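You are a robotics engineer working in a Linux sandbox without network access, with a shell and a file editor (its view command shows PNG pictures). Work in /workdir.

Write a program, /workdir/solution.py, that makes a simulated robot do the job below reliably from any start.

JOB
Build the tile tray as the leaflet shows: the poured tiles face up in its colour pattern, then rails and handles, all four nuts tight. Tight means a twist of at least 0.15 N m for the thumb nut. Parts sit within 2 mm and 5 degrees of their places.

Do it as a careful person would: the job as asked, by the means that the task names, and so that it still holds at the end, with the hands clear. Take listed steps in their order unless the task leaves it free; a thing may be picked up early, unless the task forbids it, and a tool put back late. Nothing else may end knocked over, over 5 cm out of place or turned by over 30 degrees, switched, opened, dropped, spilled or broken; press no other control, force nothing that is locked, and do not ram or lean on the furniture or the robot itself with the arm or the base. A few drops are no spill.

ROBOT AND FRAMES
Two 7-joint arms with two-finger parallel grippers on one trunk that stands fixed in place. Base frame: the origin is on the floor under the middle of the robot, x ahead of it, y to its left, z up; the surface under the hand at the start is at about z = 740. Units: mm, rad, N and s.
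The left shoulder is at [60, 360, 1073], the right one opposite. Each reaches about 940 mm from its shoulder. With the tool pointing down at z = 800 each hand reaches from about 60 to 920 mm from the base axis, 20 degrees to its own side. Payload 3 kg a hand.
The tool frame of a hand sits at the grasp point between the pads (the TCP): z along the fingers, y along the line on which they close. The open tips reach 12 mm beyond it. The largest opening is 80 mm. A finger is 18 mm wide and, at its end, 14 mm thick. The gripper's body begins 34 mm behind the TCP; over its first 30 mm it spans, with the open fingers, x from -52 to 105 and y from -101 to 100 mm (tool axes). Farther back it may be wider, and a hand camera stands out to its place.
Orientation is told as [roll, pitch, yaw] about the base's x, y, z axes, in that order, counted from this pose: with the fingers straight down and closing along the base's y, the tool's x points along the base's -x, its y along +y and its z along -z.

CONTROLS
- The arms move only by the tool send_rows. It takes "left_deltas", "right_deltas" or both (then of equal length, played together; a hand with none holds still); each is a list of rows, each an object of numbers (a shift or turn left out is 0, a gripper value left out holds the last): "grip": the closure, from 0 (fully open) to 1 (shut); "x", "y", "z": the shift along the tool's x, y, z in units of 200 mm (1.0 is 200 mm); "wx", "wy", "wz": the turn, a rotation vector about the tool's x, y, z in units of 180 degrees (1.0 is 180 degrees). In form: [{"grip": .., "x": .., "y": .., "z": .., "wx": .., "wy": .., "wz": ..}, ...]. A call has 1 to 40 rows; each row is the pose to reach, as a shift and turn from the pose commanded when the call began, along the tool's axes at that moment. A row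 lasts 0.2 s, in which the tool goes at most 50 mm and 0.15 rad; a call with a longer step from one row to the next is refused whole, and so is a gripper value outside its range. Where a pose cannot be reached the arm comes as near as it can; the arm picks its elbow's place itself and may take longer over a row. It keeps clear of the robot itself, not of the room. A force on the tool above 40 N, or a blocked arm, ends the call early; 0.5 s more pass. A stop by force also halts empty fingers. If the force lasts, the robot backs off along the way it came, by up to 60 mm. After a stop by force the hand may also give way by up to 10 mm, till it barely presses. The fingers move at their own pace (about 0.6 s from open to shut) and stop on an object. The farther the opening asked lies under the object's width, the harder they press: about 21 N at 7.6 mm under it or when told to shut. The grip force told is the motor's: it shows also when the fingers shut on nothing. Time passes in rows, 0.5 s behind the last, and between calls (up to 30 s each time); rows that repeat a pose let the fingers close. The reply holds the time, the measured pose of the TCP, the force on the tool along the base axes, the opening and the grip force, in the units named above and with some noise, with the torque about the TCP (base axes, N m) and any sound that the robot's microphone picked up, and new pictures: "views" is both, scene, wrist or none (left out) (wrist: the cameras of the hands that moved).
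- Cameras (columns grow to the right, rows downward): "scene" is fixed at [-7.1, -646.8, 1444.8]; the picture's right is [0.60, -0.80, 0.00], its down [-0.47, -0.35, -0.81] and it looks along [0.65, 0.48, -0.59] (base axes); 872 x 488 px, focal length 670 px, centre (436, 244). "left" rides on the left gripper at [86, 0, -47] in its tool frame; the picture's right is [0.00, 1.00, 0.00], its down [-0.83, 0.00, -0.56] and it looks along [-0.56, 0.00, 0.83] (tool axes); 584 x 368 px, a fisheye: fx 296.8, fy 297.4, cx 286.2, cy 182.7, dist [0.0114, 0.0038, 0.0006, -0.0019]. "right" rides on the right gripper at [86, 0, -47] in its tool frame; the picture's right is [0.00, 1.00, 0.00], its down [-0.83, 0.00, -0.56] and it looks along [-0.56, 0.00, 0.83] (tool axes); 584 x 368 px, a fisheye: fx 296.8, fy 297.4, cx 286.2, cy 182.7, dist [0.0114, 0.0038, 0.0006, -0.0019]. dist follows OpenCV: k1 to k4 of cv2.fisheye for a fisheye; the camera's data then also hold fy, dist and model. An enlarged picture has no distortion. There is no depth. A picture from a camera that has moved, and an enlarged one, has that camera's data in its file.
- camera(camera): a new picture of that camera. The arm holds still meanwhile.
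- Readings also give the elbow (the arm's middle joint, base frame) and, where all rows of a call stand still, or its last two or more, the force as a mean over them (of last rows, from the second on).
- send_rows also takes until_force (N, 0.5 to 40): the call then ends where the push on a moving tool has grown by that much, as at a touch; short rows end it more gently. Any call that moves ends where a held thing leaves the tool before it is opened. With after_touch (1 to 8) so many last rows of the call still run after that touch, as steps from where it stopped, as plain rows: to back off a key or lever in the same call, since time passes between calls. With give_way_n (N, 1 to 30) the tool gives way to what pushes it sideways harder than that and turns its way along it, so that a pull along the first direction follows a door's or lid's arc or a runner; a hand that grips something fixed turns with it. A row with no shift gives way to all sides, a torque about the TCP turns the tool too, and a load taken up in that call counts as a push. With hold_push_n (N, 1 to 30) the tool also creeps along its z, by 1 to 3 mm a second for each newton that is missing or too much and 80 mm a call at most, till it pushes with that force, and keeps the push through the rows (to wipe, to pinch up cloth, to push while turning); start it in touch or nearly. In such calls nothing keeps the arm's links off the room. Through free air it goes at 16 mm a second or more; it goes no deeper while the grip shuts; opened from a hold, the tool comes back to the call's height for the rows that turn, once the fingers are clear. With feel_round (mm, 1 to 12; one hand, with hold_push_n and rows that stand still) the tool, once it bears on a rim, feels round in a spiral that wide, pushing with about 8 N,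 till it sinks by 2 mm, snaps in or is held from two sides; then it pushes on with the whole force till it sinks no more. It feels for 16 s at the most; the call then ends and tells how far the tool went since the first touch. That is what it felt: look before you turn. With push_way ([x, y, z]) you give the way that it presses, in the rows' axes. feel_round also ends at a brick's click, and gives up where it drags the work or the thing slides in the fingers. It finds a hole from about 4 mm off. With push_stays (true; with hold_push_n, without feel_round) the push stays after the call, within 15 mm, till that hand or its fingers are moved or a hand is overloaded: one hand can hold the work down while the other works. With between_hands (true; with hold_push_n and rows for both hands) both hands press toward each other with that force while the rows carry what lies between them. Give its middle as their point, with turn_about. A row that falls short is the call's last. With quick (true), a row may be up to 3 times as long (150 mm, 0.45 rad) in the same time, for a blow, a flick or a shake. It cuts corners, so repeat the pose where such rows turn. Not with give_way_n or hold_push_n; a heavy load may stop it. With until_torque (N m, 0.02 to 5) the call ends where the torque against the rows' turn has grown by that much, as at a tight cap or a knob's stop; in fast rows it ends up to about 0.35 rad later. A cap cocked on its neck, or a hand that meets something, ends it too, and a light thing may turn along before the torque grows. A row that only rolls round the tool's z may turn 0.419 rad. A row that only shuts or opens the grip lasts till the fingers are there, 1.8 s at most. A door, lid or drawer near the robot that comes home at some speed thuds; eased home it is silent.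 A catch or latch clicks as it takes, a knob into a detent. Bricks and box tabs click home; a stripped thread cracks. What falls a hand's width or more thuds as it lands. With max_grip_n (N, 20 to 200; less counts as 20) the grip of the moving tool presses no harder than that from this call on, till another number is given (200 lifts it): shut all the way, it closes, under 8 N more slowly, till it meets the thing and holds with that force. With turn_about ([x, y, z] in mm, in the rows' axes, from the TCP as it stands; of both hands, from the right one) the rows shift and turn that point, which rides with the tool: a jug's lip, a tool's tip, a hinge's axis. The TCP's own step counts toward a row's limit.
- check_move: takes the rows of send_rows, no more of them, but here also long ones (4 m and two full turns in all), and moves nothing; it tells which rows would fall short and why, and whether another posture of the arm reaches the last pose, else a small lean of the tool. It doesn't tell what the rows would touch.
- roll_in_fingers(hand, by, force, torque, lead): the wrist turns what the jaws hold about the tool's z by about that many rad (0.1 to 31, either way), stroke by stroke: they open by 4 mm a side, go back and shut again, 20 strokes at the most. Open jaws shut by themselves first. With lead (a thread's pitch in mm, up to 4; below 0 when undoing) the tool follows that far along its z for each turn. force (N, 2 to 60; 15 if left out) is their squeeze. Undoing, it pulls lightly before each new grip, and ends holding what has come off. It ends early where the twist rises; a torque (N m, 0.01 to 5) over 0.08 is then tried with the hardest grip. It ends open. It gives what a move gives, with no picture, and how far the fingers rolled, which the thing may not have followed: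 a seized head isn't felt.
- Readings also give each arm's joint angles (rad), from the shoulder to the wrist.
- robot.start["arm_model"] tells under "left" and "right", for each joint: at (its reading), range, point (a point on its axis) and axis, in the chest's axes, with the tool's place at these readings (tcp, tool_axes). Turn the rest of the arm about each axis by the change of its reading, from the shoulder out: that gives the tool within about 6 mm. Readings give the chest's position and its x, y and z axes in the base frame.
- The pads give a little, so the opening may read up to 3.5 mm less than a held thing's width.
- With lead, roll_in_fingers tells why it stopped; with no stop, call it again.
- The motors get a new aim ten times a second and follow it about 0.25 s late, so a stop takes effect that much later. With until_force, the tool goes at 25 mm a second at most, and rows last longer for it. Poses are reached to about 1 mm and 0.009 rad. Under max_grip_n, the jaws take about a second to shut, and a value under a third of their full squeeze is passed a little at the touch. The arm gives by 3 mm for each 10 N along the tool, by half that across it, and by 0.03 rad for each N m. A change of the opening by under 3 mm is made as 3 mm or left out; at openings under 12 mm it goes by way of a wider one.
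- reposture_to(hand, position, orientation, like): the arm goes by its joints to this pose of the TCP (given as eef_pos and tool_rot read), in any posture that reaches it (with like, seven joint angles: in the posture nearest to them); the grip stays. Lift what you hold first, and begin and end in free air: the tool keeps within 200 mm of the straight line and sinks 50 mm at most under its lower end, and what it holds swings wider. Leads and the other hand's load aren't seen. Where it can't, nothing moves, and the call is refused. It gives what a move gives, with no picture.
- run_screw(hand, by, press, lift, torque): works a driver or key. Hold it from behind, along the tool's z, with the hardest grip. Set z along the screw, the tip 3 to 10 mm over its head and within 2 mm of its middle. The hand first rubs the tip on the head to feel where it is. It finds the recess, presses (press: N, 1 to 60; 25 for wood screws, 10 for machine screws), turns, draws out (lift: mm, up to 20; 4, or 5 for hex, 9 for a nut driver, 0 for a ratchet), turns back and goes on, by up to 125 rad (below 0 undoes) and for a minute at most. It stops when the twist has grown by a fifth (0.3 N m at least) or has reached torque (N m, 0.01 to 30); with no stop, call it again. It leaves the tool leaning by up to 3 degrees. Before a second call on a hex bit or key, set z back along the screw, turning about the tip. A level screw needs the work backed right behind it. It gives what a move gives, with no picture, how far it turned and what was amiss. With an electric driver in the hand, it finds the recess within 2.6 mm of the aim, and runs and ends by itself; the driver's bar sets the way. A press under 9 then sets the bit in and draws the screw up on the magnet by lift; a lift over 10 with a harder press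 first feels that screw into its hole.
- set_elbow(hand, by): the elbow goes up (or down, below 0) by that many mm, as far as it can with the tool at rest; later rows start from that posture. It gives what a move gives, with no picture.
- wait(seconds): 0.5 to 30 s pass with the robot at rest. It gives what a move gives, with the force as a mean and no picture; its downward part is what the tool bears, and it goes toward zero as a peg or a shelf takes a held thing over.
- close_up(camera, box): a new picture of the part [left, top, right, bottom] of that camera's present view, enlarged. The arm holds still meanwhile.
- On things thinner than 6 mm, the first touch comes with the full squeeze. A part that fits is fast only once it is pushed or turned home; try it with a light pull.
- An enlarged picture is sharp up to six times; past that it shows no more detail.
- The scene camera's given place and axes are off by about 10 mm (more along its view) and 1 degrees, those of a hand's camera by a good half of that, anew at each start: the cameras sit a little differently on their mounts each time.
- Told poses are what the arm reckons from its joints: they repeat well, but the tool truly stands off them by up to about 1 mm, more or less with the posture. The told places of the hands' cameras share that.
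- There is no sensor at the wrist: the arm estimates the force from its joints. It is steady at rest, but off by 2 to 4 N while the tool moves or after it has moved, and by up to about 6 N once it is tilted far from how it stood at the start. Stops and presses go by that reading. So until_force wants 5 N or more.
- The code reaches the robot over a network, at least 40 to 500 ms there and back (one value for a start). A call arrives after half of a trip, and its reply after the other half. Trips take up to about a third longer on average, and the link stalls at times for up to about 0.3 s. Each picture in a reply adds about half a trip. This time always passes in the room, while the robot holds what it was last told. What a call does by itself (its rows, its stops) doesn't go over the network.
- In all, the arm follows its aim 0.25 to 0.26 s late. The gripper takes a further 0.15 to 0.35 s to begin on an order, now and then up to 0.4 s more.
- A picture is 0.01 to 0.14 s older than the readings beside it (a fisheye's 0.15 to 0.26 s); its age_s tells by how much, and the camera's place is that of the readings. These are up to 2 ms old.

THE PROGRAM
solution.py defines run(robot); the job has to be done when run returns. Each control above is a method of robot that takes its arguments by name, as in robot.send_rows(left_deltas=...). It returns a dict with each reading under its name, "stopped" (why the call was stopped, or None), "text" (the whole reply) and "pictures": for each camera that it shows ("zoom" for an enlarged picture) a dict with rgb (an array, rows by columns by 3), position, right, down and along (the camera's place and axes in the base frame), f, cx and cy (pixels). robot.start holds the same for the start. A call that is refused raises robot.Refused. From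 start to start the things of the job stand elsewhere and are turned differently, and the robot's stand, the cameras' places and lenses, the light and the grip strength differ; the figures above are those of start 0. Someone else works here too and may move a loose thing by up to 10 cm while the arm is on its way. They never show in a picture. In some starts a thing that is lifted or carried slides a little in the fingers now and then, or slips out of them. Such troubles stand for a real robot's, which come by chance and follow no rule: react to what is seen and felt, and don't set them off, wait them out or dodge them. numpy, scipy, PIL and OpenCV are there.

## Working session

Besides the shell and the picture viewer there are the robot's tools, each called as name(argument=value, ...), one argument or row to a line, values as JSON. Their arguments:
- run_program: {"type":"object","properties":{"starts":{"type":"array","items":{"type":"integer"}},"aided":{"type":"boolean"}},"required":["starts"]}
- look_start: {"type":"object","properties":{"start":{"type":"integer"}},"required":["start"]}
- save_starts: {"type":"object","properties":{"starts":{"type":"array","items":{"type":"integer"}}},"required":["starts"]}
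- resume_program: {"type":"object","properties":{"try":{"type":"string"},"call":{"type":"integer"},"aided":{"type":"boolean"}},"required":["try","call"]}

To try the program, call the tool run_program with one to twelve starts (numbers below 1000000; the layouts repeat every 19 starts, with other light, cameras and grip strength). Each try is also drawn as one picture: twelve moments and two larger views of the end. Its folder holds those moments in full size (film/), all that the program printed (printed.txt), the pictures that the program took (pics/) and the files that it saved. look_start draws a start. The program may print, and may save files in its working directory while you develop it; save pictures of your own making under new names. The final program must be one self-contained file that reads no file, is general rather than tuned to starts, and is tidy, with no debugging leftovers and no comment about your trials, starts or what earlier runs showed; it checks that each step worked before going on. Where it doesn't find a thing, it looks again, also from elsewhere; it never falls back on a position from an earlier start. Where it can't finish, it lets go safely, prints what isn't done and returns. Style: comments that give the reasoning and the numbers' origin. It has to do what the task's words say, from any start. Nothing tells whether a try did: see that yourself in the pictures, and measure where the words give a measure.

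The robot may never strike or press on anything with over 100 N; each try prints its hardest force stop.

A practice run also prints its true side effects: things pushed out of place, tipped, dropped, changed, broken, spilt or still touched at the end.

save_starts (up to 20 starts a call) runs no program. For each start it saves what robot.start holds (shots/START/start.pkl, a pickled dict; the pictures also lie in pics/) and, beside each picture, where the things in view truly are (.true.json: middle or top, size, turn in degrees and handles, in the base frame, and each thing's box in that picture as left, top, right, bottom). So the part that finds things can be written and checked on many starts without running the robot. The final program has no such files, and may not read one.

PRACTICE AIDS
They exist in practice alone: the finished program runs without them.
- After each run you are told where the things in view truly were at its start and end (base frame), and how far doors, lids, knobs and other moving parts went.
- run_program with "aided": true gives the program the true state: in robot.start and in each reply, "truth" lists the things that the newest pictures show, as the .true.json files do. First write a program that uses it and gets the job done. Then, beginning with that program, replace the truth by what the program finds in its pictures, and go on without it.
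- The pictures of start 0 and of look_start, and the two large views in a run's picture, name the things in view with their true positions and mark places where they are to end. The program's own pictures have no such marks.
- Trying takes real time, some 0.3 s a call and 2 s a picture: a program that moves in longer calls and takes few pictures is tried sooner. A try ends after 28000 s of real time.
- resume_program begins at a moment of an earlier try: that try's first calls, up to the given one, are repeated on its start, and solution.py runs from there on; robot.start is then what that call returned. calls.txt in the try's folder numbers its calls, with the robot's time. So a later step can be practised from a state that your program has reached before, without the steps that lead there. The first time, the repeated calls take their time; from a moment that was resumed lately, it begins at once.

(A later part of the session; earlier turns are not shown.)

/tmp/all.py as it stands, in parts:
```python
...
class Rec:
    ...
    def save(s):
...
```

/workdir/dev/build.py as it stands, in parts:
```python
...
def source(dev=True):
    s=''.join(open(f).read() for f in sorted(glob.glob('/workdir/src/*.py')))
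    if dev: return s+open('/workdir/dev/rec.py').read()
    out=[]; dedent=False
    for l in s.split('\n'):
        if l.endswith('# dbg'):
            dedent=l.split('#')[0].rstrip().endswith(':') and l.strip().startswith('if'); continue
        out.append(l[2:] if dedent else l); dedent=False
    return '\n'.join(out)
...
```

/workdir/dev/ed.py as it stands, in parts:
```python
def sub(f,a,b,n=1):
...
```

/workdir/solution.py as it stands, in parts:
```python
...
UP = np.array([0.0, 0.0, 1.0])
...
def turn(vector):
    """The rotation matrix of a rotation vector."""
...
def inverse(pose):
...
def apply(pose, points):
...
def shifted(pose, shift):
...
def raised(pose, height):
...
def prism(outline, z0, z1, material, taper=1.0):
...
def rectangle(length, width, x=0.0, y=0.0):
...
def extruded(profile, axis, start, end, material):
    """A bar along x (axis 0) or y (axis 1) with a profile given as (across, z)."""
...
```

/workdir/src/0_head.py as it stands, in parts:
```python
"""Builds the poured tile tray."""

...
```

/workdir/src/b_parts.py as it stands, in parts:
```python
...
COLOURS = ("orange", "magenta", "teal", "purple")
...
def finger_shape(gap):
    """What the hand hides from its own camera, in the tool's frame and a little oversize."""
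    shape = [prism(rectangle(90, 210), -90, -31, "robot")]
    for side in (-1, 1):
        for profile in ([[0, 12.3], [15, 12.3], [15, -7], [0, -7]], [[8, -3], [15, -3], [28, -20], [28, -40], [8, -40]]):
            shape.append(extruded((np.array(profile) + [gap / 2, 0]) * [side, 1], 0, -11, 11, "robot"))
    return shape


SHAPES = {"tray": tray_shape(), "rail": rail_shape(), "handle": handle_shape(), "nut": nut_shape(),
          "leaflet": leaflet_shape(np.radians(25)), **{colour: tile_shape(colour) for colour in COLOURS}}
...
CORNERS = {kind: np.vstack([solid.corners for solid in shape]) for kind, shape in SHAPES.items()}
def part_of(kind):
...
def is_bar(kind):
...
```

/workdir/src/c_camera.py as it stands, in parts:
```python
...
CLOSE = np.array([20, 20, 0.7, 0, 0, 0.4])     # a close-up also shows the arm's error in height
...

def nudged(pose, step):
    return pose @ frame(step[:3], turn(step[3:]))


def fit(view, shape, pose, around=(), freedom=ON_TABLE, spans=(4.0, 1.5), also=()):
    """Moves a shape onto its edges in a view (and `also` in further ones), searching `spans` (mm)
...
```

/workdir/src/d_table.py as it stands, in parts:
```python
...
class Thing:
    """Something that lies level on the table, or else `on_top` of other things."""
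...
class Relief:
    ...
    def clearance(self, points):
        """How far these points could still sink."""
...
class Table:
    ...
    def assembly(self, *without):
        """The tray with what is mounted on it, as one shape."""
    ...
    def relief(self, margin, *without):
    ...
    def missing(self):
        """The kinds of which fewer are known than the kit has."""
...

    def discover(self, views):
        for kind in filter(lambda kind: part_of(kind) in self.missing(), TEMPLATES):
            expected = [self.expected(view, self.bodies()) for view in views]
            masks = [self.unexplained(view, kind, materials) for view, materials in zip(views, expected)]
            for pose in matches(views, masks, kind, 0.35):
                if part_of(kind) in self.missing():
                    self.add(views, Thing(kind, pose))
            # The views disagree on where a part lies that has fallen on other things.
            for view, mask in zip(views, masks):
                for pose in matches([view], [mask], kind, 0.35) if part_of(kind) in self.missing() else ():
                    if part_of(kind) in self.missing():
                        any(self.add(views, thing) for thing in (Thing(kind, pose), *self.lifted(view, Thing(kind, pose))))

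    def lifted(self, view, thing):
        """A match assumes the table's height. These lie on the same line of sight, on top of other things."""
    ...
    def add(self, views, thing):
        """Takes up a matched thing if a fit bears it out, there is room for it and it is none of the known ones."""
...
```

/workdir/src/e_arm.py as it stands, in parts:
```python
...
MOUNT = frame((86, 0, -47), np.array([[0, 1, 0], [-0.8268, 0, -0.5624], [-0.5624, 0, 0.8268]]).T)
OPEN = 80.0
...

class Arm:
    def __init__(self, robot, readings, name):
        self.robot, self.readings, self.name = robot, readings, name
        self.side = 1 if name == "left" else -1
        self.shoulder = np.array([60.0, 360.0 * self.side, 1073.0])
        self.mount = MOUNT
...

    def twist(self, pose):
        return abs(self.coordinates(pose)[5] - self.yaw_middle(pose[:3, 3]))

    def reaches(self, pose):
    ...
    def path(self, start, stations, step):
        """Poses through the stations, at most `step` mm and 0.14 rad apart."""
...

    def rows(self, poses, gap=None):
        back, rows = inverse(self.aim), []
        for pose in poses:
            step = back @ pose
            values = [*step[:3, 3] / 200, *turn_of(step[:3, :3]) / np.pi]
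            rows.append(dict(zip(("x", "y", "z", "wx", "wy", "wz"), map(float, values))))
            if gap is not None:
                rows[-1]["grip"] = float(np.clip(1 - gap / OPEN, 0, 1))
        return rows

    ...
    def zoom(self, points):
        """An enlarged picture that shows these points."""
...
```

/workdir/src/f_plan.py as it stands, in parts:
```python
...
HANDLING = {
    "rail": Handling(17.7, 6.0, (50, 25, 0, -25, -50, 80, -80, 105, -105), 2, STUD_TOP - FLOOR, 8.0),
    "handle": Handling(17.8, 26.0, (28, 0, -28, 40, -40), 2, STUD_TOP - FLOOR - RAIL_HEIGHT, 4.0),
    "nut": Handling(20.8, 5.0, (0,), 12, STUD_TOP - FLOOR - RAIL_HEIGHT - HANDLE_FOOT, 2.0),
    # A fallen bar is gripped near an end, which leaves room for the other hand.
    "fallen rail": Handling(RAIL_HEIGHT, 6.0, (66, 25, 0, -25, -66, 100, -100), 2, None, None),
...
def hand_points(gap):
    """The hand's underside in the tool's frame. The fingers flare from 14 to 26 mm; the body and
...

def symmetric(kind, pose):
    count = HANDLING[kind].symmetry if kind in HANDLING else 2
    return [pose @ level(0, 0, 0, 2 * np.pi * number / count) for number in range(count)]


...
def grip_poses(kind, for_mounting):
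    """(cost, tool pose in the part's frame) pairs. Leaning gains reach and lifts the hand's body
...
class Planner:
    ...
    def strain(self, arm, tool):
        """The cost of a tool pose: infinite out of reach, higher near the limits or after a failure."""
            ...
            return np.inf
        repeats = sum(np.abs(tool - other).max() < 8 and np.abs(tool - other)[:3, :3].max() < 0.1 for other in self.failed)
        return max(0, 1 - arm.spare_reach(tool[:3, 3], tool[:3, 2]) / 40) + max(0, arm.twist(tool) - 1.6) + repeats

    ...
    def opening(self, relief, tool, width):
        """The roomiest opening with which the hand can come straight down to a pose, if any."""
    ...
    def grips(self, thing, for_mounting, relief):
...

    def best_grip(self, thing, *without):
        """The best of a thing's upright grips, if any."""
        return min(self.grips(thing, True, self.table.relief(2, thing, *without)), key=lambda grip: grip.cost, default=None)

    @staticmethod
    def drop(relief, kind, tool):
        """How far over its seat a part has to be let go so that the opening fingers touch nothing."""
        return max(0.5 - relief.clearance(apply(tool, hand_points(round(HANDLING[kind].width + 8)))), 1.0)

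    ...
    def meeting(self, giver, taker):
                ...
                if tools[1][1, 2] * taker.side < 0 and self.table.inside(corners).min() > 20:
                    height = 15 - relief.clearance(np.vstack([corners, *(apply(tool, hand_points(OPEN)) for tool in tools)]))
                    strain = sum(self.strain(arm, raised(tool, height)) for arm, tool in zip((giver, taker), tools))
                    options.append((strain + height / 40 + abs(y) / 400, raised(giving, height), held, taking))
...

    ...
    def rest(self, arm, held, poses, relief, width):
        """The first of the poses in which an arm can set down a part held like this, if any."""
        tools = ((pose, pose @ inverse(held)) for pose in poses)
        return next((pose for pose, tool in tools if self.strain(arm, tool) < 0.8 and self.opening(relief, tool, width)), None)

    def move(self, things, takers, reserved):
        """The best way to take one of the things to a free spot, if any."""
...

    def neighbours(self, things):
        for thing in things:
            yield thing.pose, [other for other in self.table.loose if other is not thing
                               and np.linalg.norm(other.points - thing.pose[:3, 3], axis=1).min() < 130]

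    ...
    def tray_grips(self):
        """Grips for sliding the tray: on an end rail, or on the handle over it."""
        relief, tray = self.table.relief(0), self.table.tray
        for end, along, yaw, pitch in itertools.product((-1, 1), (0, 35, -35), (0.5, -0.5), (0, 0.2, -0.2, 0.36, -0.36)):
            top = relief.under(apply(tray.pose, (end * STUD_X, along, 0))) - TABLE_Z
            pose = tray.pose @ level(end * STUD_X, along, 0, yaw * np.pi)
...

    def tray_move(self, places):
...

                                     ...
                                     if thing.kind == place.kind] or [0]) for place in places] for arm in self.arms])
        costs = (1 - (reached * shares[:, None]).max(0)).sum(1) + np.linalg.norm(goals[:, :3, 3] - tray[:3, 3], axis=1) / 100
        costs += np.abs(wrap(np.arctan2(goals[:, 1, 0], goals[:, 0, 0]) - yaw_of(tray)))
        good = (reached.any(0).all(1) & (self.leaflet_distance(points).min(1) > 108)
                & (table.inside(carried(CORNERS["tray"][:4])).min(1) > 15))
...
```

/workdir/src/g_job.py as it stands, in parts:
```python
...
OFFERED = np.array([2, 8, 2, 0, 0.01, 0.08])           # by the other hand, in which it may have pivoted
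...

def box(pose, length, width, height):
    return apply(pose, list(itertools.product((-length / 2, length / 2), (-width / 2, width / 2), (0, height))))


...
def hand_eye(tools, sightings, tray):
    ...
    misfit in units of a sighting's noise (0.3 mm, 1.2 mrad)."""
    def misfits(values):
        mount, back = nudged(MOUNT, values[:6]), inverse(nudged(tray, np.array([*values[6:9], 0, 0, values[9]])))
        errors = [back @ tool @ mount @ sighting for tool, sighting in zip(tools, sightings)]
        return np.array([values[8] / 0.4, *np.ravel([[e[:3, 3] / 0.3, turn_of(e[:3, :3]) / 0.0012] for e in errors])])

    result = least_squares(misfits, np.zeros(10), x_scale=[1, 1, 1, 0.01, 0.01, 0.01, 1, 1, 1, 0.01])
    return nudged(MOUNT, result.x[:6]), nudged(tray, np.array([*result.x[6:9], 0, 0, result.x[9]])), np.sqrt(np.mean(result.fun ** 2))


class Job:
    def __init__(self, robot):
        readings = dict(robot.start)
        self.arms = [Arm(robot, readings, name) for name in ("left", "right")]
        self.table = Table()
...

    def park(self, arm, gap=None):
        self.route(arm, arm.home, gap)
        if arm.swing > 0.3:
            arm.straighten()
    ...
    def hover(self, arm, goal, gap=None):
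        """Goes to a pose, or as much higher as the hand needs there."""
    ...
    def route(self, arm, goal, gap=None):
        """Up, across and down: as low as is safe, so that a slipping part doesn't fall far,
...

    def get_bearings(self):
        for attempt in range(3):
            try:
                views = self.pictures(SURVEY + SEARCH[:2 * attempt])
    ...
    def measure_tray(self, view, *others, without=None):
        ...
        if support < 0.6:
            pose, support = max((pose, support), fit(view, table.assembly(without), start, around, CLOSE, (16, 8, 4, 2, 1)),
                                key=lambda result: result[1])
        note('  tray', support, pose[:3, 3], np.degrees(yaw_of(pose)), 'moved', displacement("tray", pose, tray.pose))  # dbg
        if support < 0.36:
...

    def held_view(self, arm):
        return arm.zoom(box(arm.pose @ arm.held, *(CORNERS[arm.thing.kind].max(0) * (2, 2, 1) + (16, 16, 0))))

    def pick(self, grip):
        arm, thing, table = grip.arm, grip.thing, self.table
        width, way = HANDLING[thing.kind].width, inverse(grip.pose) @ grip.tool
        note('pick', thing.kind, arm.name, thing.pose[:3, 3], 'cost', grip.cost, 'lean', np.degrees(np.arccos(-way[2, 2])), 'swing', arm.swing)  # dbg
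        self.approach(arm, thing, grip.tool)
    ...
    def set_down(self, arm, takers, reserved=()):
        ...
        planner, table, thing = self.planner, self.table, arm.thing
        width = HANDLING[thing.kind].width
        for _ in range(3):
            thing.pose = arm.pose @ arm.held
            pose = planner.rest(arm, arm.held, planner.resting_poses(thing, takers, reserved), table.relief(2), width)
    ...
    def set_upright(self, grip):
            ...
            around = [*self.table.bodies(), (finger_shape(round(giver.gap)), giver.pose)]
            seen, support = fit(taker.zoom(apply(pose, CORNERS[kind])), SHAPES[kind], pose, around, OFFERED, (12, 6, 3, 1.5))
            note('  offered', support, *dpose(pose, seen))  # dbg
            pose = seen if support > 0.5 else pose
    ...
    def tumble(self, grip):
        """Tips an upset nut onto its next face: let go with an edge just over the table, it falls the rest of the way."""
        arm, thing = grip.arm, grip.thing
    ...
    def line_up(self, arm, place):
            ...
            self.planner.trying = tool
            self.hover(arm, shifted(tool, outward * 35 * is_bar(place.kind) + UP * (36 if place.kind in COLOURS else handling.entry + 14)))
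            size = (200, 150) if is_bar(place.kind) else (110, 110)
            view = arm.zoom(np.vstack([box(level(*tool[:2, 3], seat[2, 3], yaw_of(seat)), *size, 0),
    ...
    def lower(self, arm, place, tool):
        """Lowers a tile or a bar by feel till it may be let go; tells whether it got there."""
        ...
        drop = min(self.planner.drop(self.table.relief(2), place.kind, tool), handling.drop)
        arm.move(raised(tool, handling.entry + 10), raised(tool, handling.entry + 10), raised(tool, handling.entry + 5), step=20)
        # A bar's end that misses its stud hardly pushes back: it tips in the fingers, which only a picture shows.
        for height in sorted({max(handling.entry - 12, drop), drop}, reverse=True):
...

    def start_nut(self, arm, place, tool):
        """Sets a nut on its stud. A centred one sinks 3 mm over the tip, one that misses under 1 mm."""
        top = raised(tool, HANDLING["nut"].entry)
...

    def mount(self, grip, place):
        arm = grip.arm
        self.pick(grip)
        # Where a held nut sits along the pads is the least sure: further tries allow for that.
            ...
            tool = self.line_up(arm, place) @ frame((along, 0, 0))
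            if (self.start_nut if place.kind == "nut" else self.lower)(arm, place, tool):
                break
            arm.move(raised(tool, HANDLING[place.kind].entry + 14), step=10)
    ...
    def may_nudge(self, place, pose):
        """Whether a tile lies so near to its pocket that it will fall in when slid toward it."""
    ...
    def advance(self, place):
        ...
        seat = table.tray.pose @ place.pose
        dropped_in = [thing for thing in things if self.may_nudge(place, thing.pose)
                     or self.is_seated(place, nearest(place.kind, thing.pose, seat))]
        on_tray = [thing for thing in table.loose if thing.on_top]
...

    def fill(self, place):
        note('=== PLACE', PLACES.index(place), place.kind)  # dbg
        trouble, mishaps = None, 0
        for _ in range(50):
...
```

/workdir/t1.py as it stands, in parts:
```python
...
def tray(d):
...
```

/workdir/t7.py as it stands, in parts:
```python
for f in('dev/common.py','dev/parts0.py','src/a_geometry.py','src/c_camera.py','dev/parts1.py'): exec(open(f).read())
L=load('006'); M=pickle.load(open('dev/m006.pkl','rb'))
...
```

View /workdir/view/a.png

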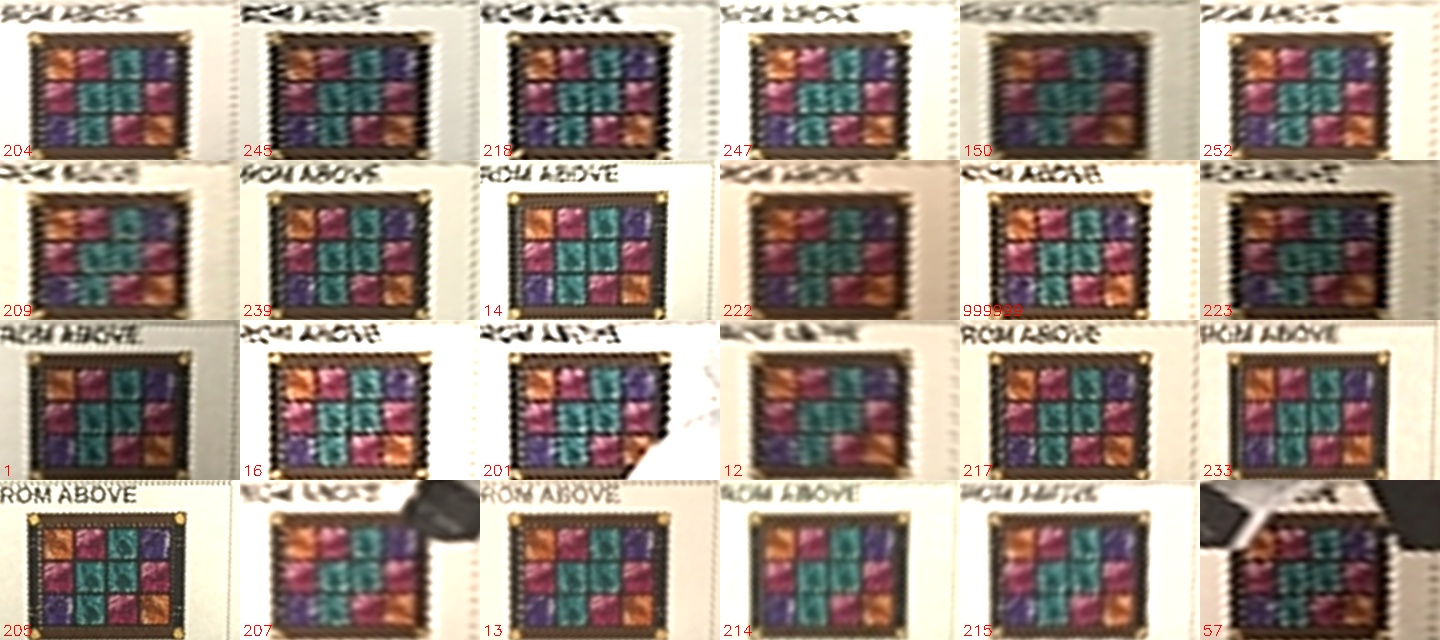

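```bash
cd /workdir && cp -r src dev/bak/src_042pre && cat > /tmp/t.py <<'E'
import sys; sys.path.insert(0,'/workdir/dev')
from ed import *
sub('0_head.py','"""Builds the poured tile tray."""','''"""Builds the poured tile tray: twelve tiles in the leaflet's pattern, two side rails, two handles, four nuts.

There is no depth, so things are found by their colour in the hand cameras' pictures and then measured
by fitting their known shapes to their edges. The cameras' mounts are calibrated on the tray first.

Each part goes through the same steps: measure it from close by, grip it, measure it in the fingers
together with its place (so that the camera's errors cancel), lower it by feel, let go and inspect it.
A step that fails raises a Mishap, upon which the hands are freed and the table is surveyed anew.
Parts that are out of reach, hemmed in or fallen over are first moved or stood up.

Units are mm, rad and N.
"""''')
sub('b_parts.py','''    shape = [prism(rectangle(90, 210), -90, -31, "robot")]
    for side in (-1, 1):
        for profile in ([[0, 12.3], [15, 12.3], [15, -7], [0, -7]], [[8, -3], [15, -3], [28, -20], [28, -40], [8, -40]]):
            shape.append(extruded((np.array(profile) + [gap / 2, 0]) * [side, 1], 0, -11, 11, "robot"))
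    return shape
''','''    shape = [prism(rectangle(90, 210), -90, -31, "robot")]
    pad = np.array([[0, 12.3], [15, 12.3], [15, -7], [0, -7]])
    shank = np.array([[8, -3], [15, -3], [28, -20], [28, -40], [8, -40]])
    for side, profile in itertools.product((-1, 1), (pad, shank)):
        shape.append(extruded((profile + [gap / 2, 0]) * [side, 1], 0, -11, 11, "robot"))
    return shape
''')
sub('d_table.py','''    def discover(self, views):
''','''    def discover(self, views):
        """Looks for the parts that are missing."""
''')
sub('d_table.py','''                    if part_of(kind) in self.missing():
                        any(self.add(views, thing) for thing in (Thing(kind, pose), *self.lifted(view, Thing(kind, pose))))
''','''                    for thing in (Thing(kind, pose), *self.lifted(view, Thing(kind, pose))):
                        if part_of(kind) not in self.missing() or self.add(views, thing):
                            break
''')
sub('e_arm.py','''class Arm:
    def __init__''','''class Arm:
    """One arm with its hand and camera. Both arms share the newest `readings`."""

    def __init__''')
sub('e_arm.py','''    def twist(self, pose):
''','''    def twist(self, pose):
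        """How far the last joint is turned from its middle."""
''')
sub('e_arm.py','''    def rows(self, poses, gap=None):
''','''    def rows(self, poses, gap=None):
        """Poses as send_rows takes them: steps from the aim, in units of 200 mm and half a turn."""
''')
sub('f_plan.py','''        repeats = sum(np.abs(tool - other).max() < 8 and np.abs(tool - other)[:3, :3].max() < 0.1 for other in self.failed)
''','''        offsets = [np.abs(tool - other) for other in self.failed]
        repeats = sum(offset.max() < 8 and offset[:3, :3].max() < 0.1 for offset in offsets)
''')
sub('f_plan.py','''        width = HANDLING[thing.kind].width
        for pose, (cost, grip) in itertools.product(symmetric(thing.kind, thing.pose), grip_poses(thing.kind, for_mounting)):
''','''        """All grips on a thing that an arm reaches and that leave room for the hand."""
        width, ways = HANDLING[thing.kind].width, grip_poses(thing.kind, for_mounting)
        for pose, (cost, grip) in itertools.product(symmetric(thing.kind, thing.pose), ways):
''')
sub('f_plan.py','''        return min(self.grips(thing, True, self.table.relief(2, thing, *without)), key=lambda grip: grip.cost, default=None)
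''','''        grips = self.grips(thing, True, self.table.relief(2, thing, *without))
        return min(grips, key=lambda grip: grip.cost, default=None)
''')
sub('f_plan.py','''                    height = 15 - relief.clearance(np.vstack([corners, *(apply(tool, hand_points(OPEN)) for tool in tools)]))
''','''                    hands = [apply(tool, hand_points(OPEN)) for tool in tools]
                    height = 15 - relief.clearance(np.vstack([corners, *hands]))
''')
sub('f_plan.py','''        tools = ((pose, pose @ inverse(held)) for pose in poses)
        return next((pose for pose, tool in tools if self.strain(arm, tool) < 0.8 and self.opening(relief, tool, width)), None)
''','''        for pose in poses:
            tool = pose @ inverse(held)
            if self.strain(arm, tool) < 0.8 and self.opening(relief, tool, width):
                return pose
        return None
''')
sub('f_plan.py','''        relief, tray = self.table.relief(0), self.table.tray
        for end, along, yaw, pitch in itertools.product((-1, 1), (0, 35, -35), (0.5, -0.5), (0, 0.2, -0.2, 0.36, -0.36)):
''','''        relief, tray, pitches = self.table.relief(0), self.table.tray, (0, 0.2, -0.2, 0.36, -0.36)
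        for end, along, yaw, pitch in itertools.product((-1, 1), (0, 35, -35), (0.5, -0.5), pitches):
''')
sub('f_plan.py','''        costs = (1 - (reached * shares[:, None]).max(0)).sum(1) + np.linalg.norm(goals[:, :3, 3] - tray[:3, 3], axis=1) / 100
        costs += ''','''        costs = (1 - (reached * shares[:, None]).max(0)).sum(1)
        costs += np.linalg.norm(goals[:, :3, 3] - tray[:3, 3], axis=1) / 100
        costs += ''')
sub('f_plan.py','''    def neighbours(self, things):
''','''    def neighbours(self, things):
        """For each of the things: its spot, and the loose parts under a hand's body there."""
''')
sub('g_job.py','''    def misfits(values):
        mount, back = nudged(MOUNT, values[:6]), inverse(nudged(tray, np.array([*values[6:9], 0, 0, values[9]])))
        errors = [back @ tool @ mount @ sighting for tool, sighting in zip(tools, sightings)]
''','''    def poses(values):
        return nudged(MOUNT, values[:6]), nudged(tray, np.array([*values[6:9], 0, 0, values[9]]))

    def misfits(values):
        mount, target = poses(values)
        errors = [inverse(target) @ tool @ mount @ sighting for tool, sighting in zip(tools, sightings)]
''')
sub('g_job.py','''    return nudged(MOUNT, result.x[:6]), nudged(tray, np.array([*result.x[6:9], 0, 0, result.x[9]])), np.sqrt(np.mean(result.fun ** 2))
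''','''    return *poses(result.x), np.sqrt(np.mean(result.fun ** 2))
''')
sub('g_job.py','''            pose, support = max((pose, support), fit(view, table.assembly(without), start, around, CLOSE, (16, 8, 4, 2, 1)),
                                key=lambda result: result[1])
''','''            wider = fit(view, table.assembly(without), start, around, CLOSE, (16, 8, 4, 2, 1))
            pose, support = max((pose, support), wider, key=lambda result: result[1])
''')
sub('g_job.py','''            seen, support = fit(taker.zoom(apply(pose, CORNERS[kind])), SHAPES[kind], pose, around, OFFERED, (12, 6, 3, 1.5))
''','''            view = taker.zoom(apply(pose, CORNERS[kind]))
            seen, support = fit(view, SHAPES[kind], pose, around, OFFERED, (12, 6, 3, 1.5))
''')
sub('g_job.py','''"""Tips an upset nut onto its next face: let go with an edge just over the table, it falls the rest of the way."""''',
 '''"""Tips an upset nut onto its next face: let go with an edge just over the table, it falls the rest."""''')
sub('g_job.py','''            self.hover(arm, shifted(tool, outward * 35 * is_bar(place.kind) + UP * (36 if place.kind in COLOURS else handling.entry + 14)))
''','''            height = 36 if place.kind in COLOURS else handling.entry + 14  # clear of the studs
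            self.hover(arm, shifted(tool, outward * 35 * is_bar(place.kind) + UP * height))
''')
sub('g_job.py','''        arm.move(raised(tool, handling.entry + 10), raised(tool, handling.entry + 10), raised(tool, handling.entry + 5), step=20)
''','''        arm.move(*(raised(tool, handling.entry + extra) for extra in (10, 10, 5)), step=20)
''')
sub('g_job.py','''    def start_nut(self, arm, place, tool):
''','''    @staticmethod
    def start_nut(arm, tool):
''')
sub('g_job.py','''            if (self.start_nut if place.kind == "nut" else self.lower)(arm, place, tool):
''','''            if self.start_nut(arm, tool) if place.kind == "nut" else self.lower(arm, place, tool):
''')
sub('g_job.py','''class Job:
    def __init__''','''class Job:
    """The steps of the work."""

    def __init__''')
sub('g_job.py','''    def park(self, arm, gap=None):
        self.route(arm, arm.home, gap)
''','''    def park(self, arm):
        self.route(arm, arm.home)
''')
sub('g_job.py','''    def get_bearings(self):
''','''    def get_bearings(self):
        """Surveys the table and calibrates both cameras; each further attempt looks from more sides."""
''')
sub('g_job.py','''    def held_view(self, arm):
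''','''    @staticmethod
    def held_view(arm):
        """A close-up of the part in the fingers."""
''')
sub('g_job.py','''    def pick(self, grip):
''','''    def pick(self, grip):
        """Grips a loose part and lifts it. It is measured in the fingers before the lift, while its
        height is known, and again after it."""
''')
sub('g_job.py','''    def mount(self, grip, place):
''','''    def mount(self, grip, place):
        """Takes a part to its place."""
''')
sub('g_job.py','''    def fill(self, place):
''','''    def fill(self, place):
        """Works on a place till its part has passed inspection."""
''')
sub('g_job.py','''        dropped_in = [thing for thing in things if self.may_nudge(place, thing.pose)
                     or''','''        dropped_in = [thing for thing in things if self.may_nudge(place, thing.pose)
                      or''')
sub('g_job.py','''def box(pose, length, width, height):
''','''def box(pose, length, width, height):
    """The corners of a box that stands on a pose."""
''')
sub('f_plan.py','''def symmetric(kind, pose):
''','''def symmetric(kind, pose):
    """The poses in which a thing looks the same as in this one."""
''')
sub('c_camera.py','''def nudged(pose, step):
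''','''def nudged(pose, step):
    """A pose shifted and turned along its own axes."""
''')
E
python3 /tmp/t.py && grep -n "park(" src/*.py dev/*.py | head; python3 dev/build.py final && awk 'length>120 {print FILENAME": "FNR": "length": "$0}' solution.py; grep -n "^# ---" -B3 solution.py | head -40; tail -45 solution.py
```

```text
src/g_job.py:73:    def park(self, arm):
src/g_job.py:82:                self.park(other)
src/g_job.py:84:            self.park(arm)
src/g_job.py:712:                    self.park(arm)
42-    "robot": ((60, 60, 60), (60, 60, 60)),
43-}
44-MATERIAL = {name: number for number, name in enumerate(PALETTE)}
45:# ----------------------------------------------------------------------------
46-# Poses (4 x 4 matrices, mm)
47:# ----------------------------------------------------------------------------
--
117-    return float(np.linalg.norm(a[:2, 3] - b[:2, 3]))
118-
119-
120:# ----------------------------------------------------------------------------
121-# Shapes: lists of convex solids whose faces carry a material
122:# ----------------------------------------------------------------------------
--
191-    return Solid(np.insert(profile, axis, start, 1), np.insert(profile, axis, end, 1), material)
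192-
193-
194:# ----------------------------------------------------------------------------
195-# The kit, as measured in calibrated close-ups. Each part's origin is the middle of
196-# its underside, with x along its length.
197:# ----------------------------------------------------------------------------
--
326-def assembly(places):
327-    """The tray with the parts of these places, as one shape."""
328-    return SHAPES["tray"] + [solid.moved(place.pose) for place in places for solid in SHAPES[place.kind]]
329:# ----------------------------------------------------------------------------
330-# Pictures
331:# ----------------------------------------------------------------------------
--
424-SORTED = [(MATERIAL[name], colour) for name in list(PALETTE)[:MATERIAL["steel"]] for colour in PALETTE[name]]
425-
426-
427:# ----------------------------------------------------------------------------
428-# Fitting a shape's edges to a picture
429:# ----------------------------------------------------------------------------
--
566-    return pose, float(np.concatenate([outline.support(pose) for outline in outlines]).mean())
567-
568-
569:# ----------------------------------------------------------------------------
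            self.search(lost)

    def fill(self, place):
        """Works on a place till its part has passed inspection."""
        trouble, mishaps = None, 0
        for _ in range(50):
            try:
                if trouble:
                    self.recover()
                    trouble = None
                self.planner.trying = None
                if self.advance(place):
                    return
            except Mishap as mishap:
                trouble, mishaps = mishap, mishaps + 1
                if self.planner.trying is not None:
                    self.planner.failed.append(self.planner.trying)
                if mishaps > 12:
                    break
        raise Unfinished(trouble or "no way was found to bring the next part to its place")

    def retire(self):
        """Lays down what is still held and takes both hands away."""
        for arm in self.arms:
            for _ in range(3):
                try:
                    if arm.thing:
                        self.set_down(arm, self.arms)
                    self.park(arm)
                    break
                except (Mishap, Unfinished) as trouble:
                    print(f"The {arm.name} hand couldn't be put away: {trouble}")
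                    self.planner.failed.append(self.planner.trying if self.planner.trying is not None else arm.aim)


def run(robot):
    job, places = Job(robot), list(PLACES)
    try:
        job.get_bearings()
        while places:
            job.fill(places[0])
            places.pop(0)
    except Unfinished as trouble:
        print(f"Not finished, since {trouble}. Still to be mounted: {dict(Counter(place.kind for place in places))}")
    job.retire()
```

```bash
cd /workdir && cat > /tmp/t.py <<'E'
import sys; sys.path.insert(0,'/workdir/dev')
from ed import *
for f in ('a_geometry.py','c_camera.py'):
    s=open('/workdir/src/'+f).read()
    if not s.startswith('\n'): open('/workdir/src/'+f,'w').write('\n\n'+s)
sub('g_job.py','''    except Unfinished as trouble:
        print(f"Not finished, since {trouble}. Still to be mounted: {dict(Counter(place.kind for place in places))}")
    except Exception:  # dbg
        robot.save(); raise  # dbg
''','''    except Exception as trouble:  # whatever the cause, the hands still have to be put away
        print(f"Not finished: {trouble}. Still to be mounted: {dict(Counter(place.kind for place in places))}")
        __import__('traceback').print_exc(file=__import__('sys').stdout)  # dbg
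''')
E
python3 /tmp/t.py && python3 dev/build.py final && awk 'length>120 {print FILENAME": "FNR": "length": "$0}' solution.py; tail -12 solution.py; python3 -c "
import importlib.util as u; s=u.spec_from_file_location('s','/workdir/solution.py'); m=u.module_from_spec(s); s.loader.exec_module(m); print('ok')"; grep -n -i "start 0\|trial\|earlier\|\brun \d\|debug\|dbg\|open(" solution.py; rm -f t?.py; df -h /workdir | tail -1; du -sh runs
```

```text
def run(robot):
    job, places = Job(robot), list(PLACES)
    try:
        job.get_bearings()
        while places:
            job.fill(places[0])
            places.pop(0)
    except Exception as trouble:  # whatever the cause, the hands still have to be put away
        print(f"Not finished: {trouble}. Still to be mounted: {dict(Counter(place.kind for place in places))}")
    job.retire()
ok
/dev/vda        252G  6.4G   75G   8% /
4.4G	runsgrep: warning: stray \ before d
```

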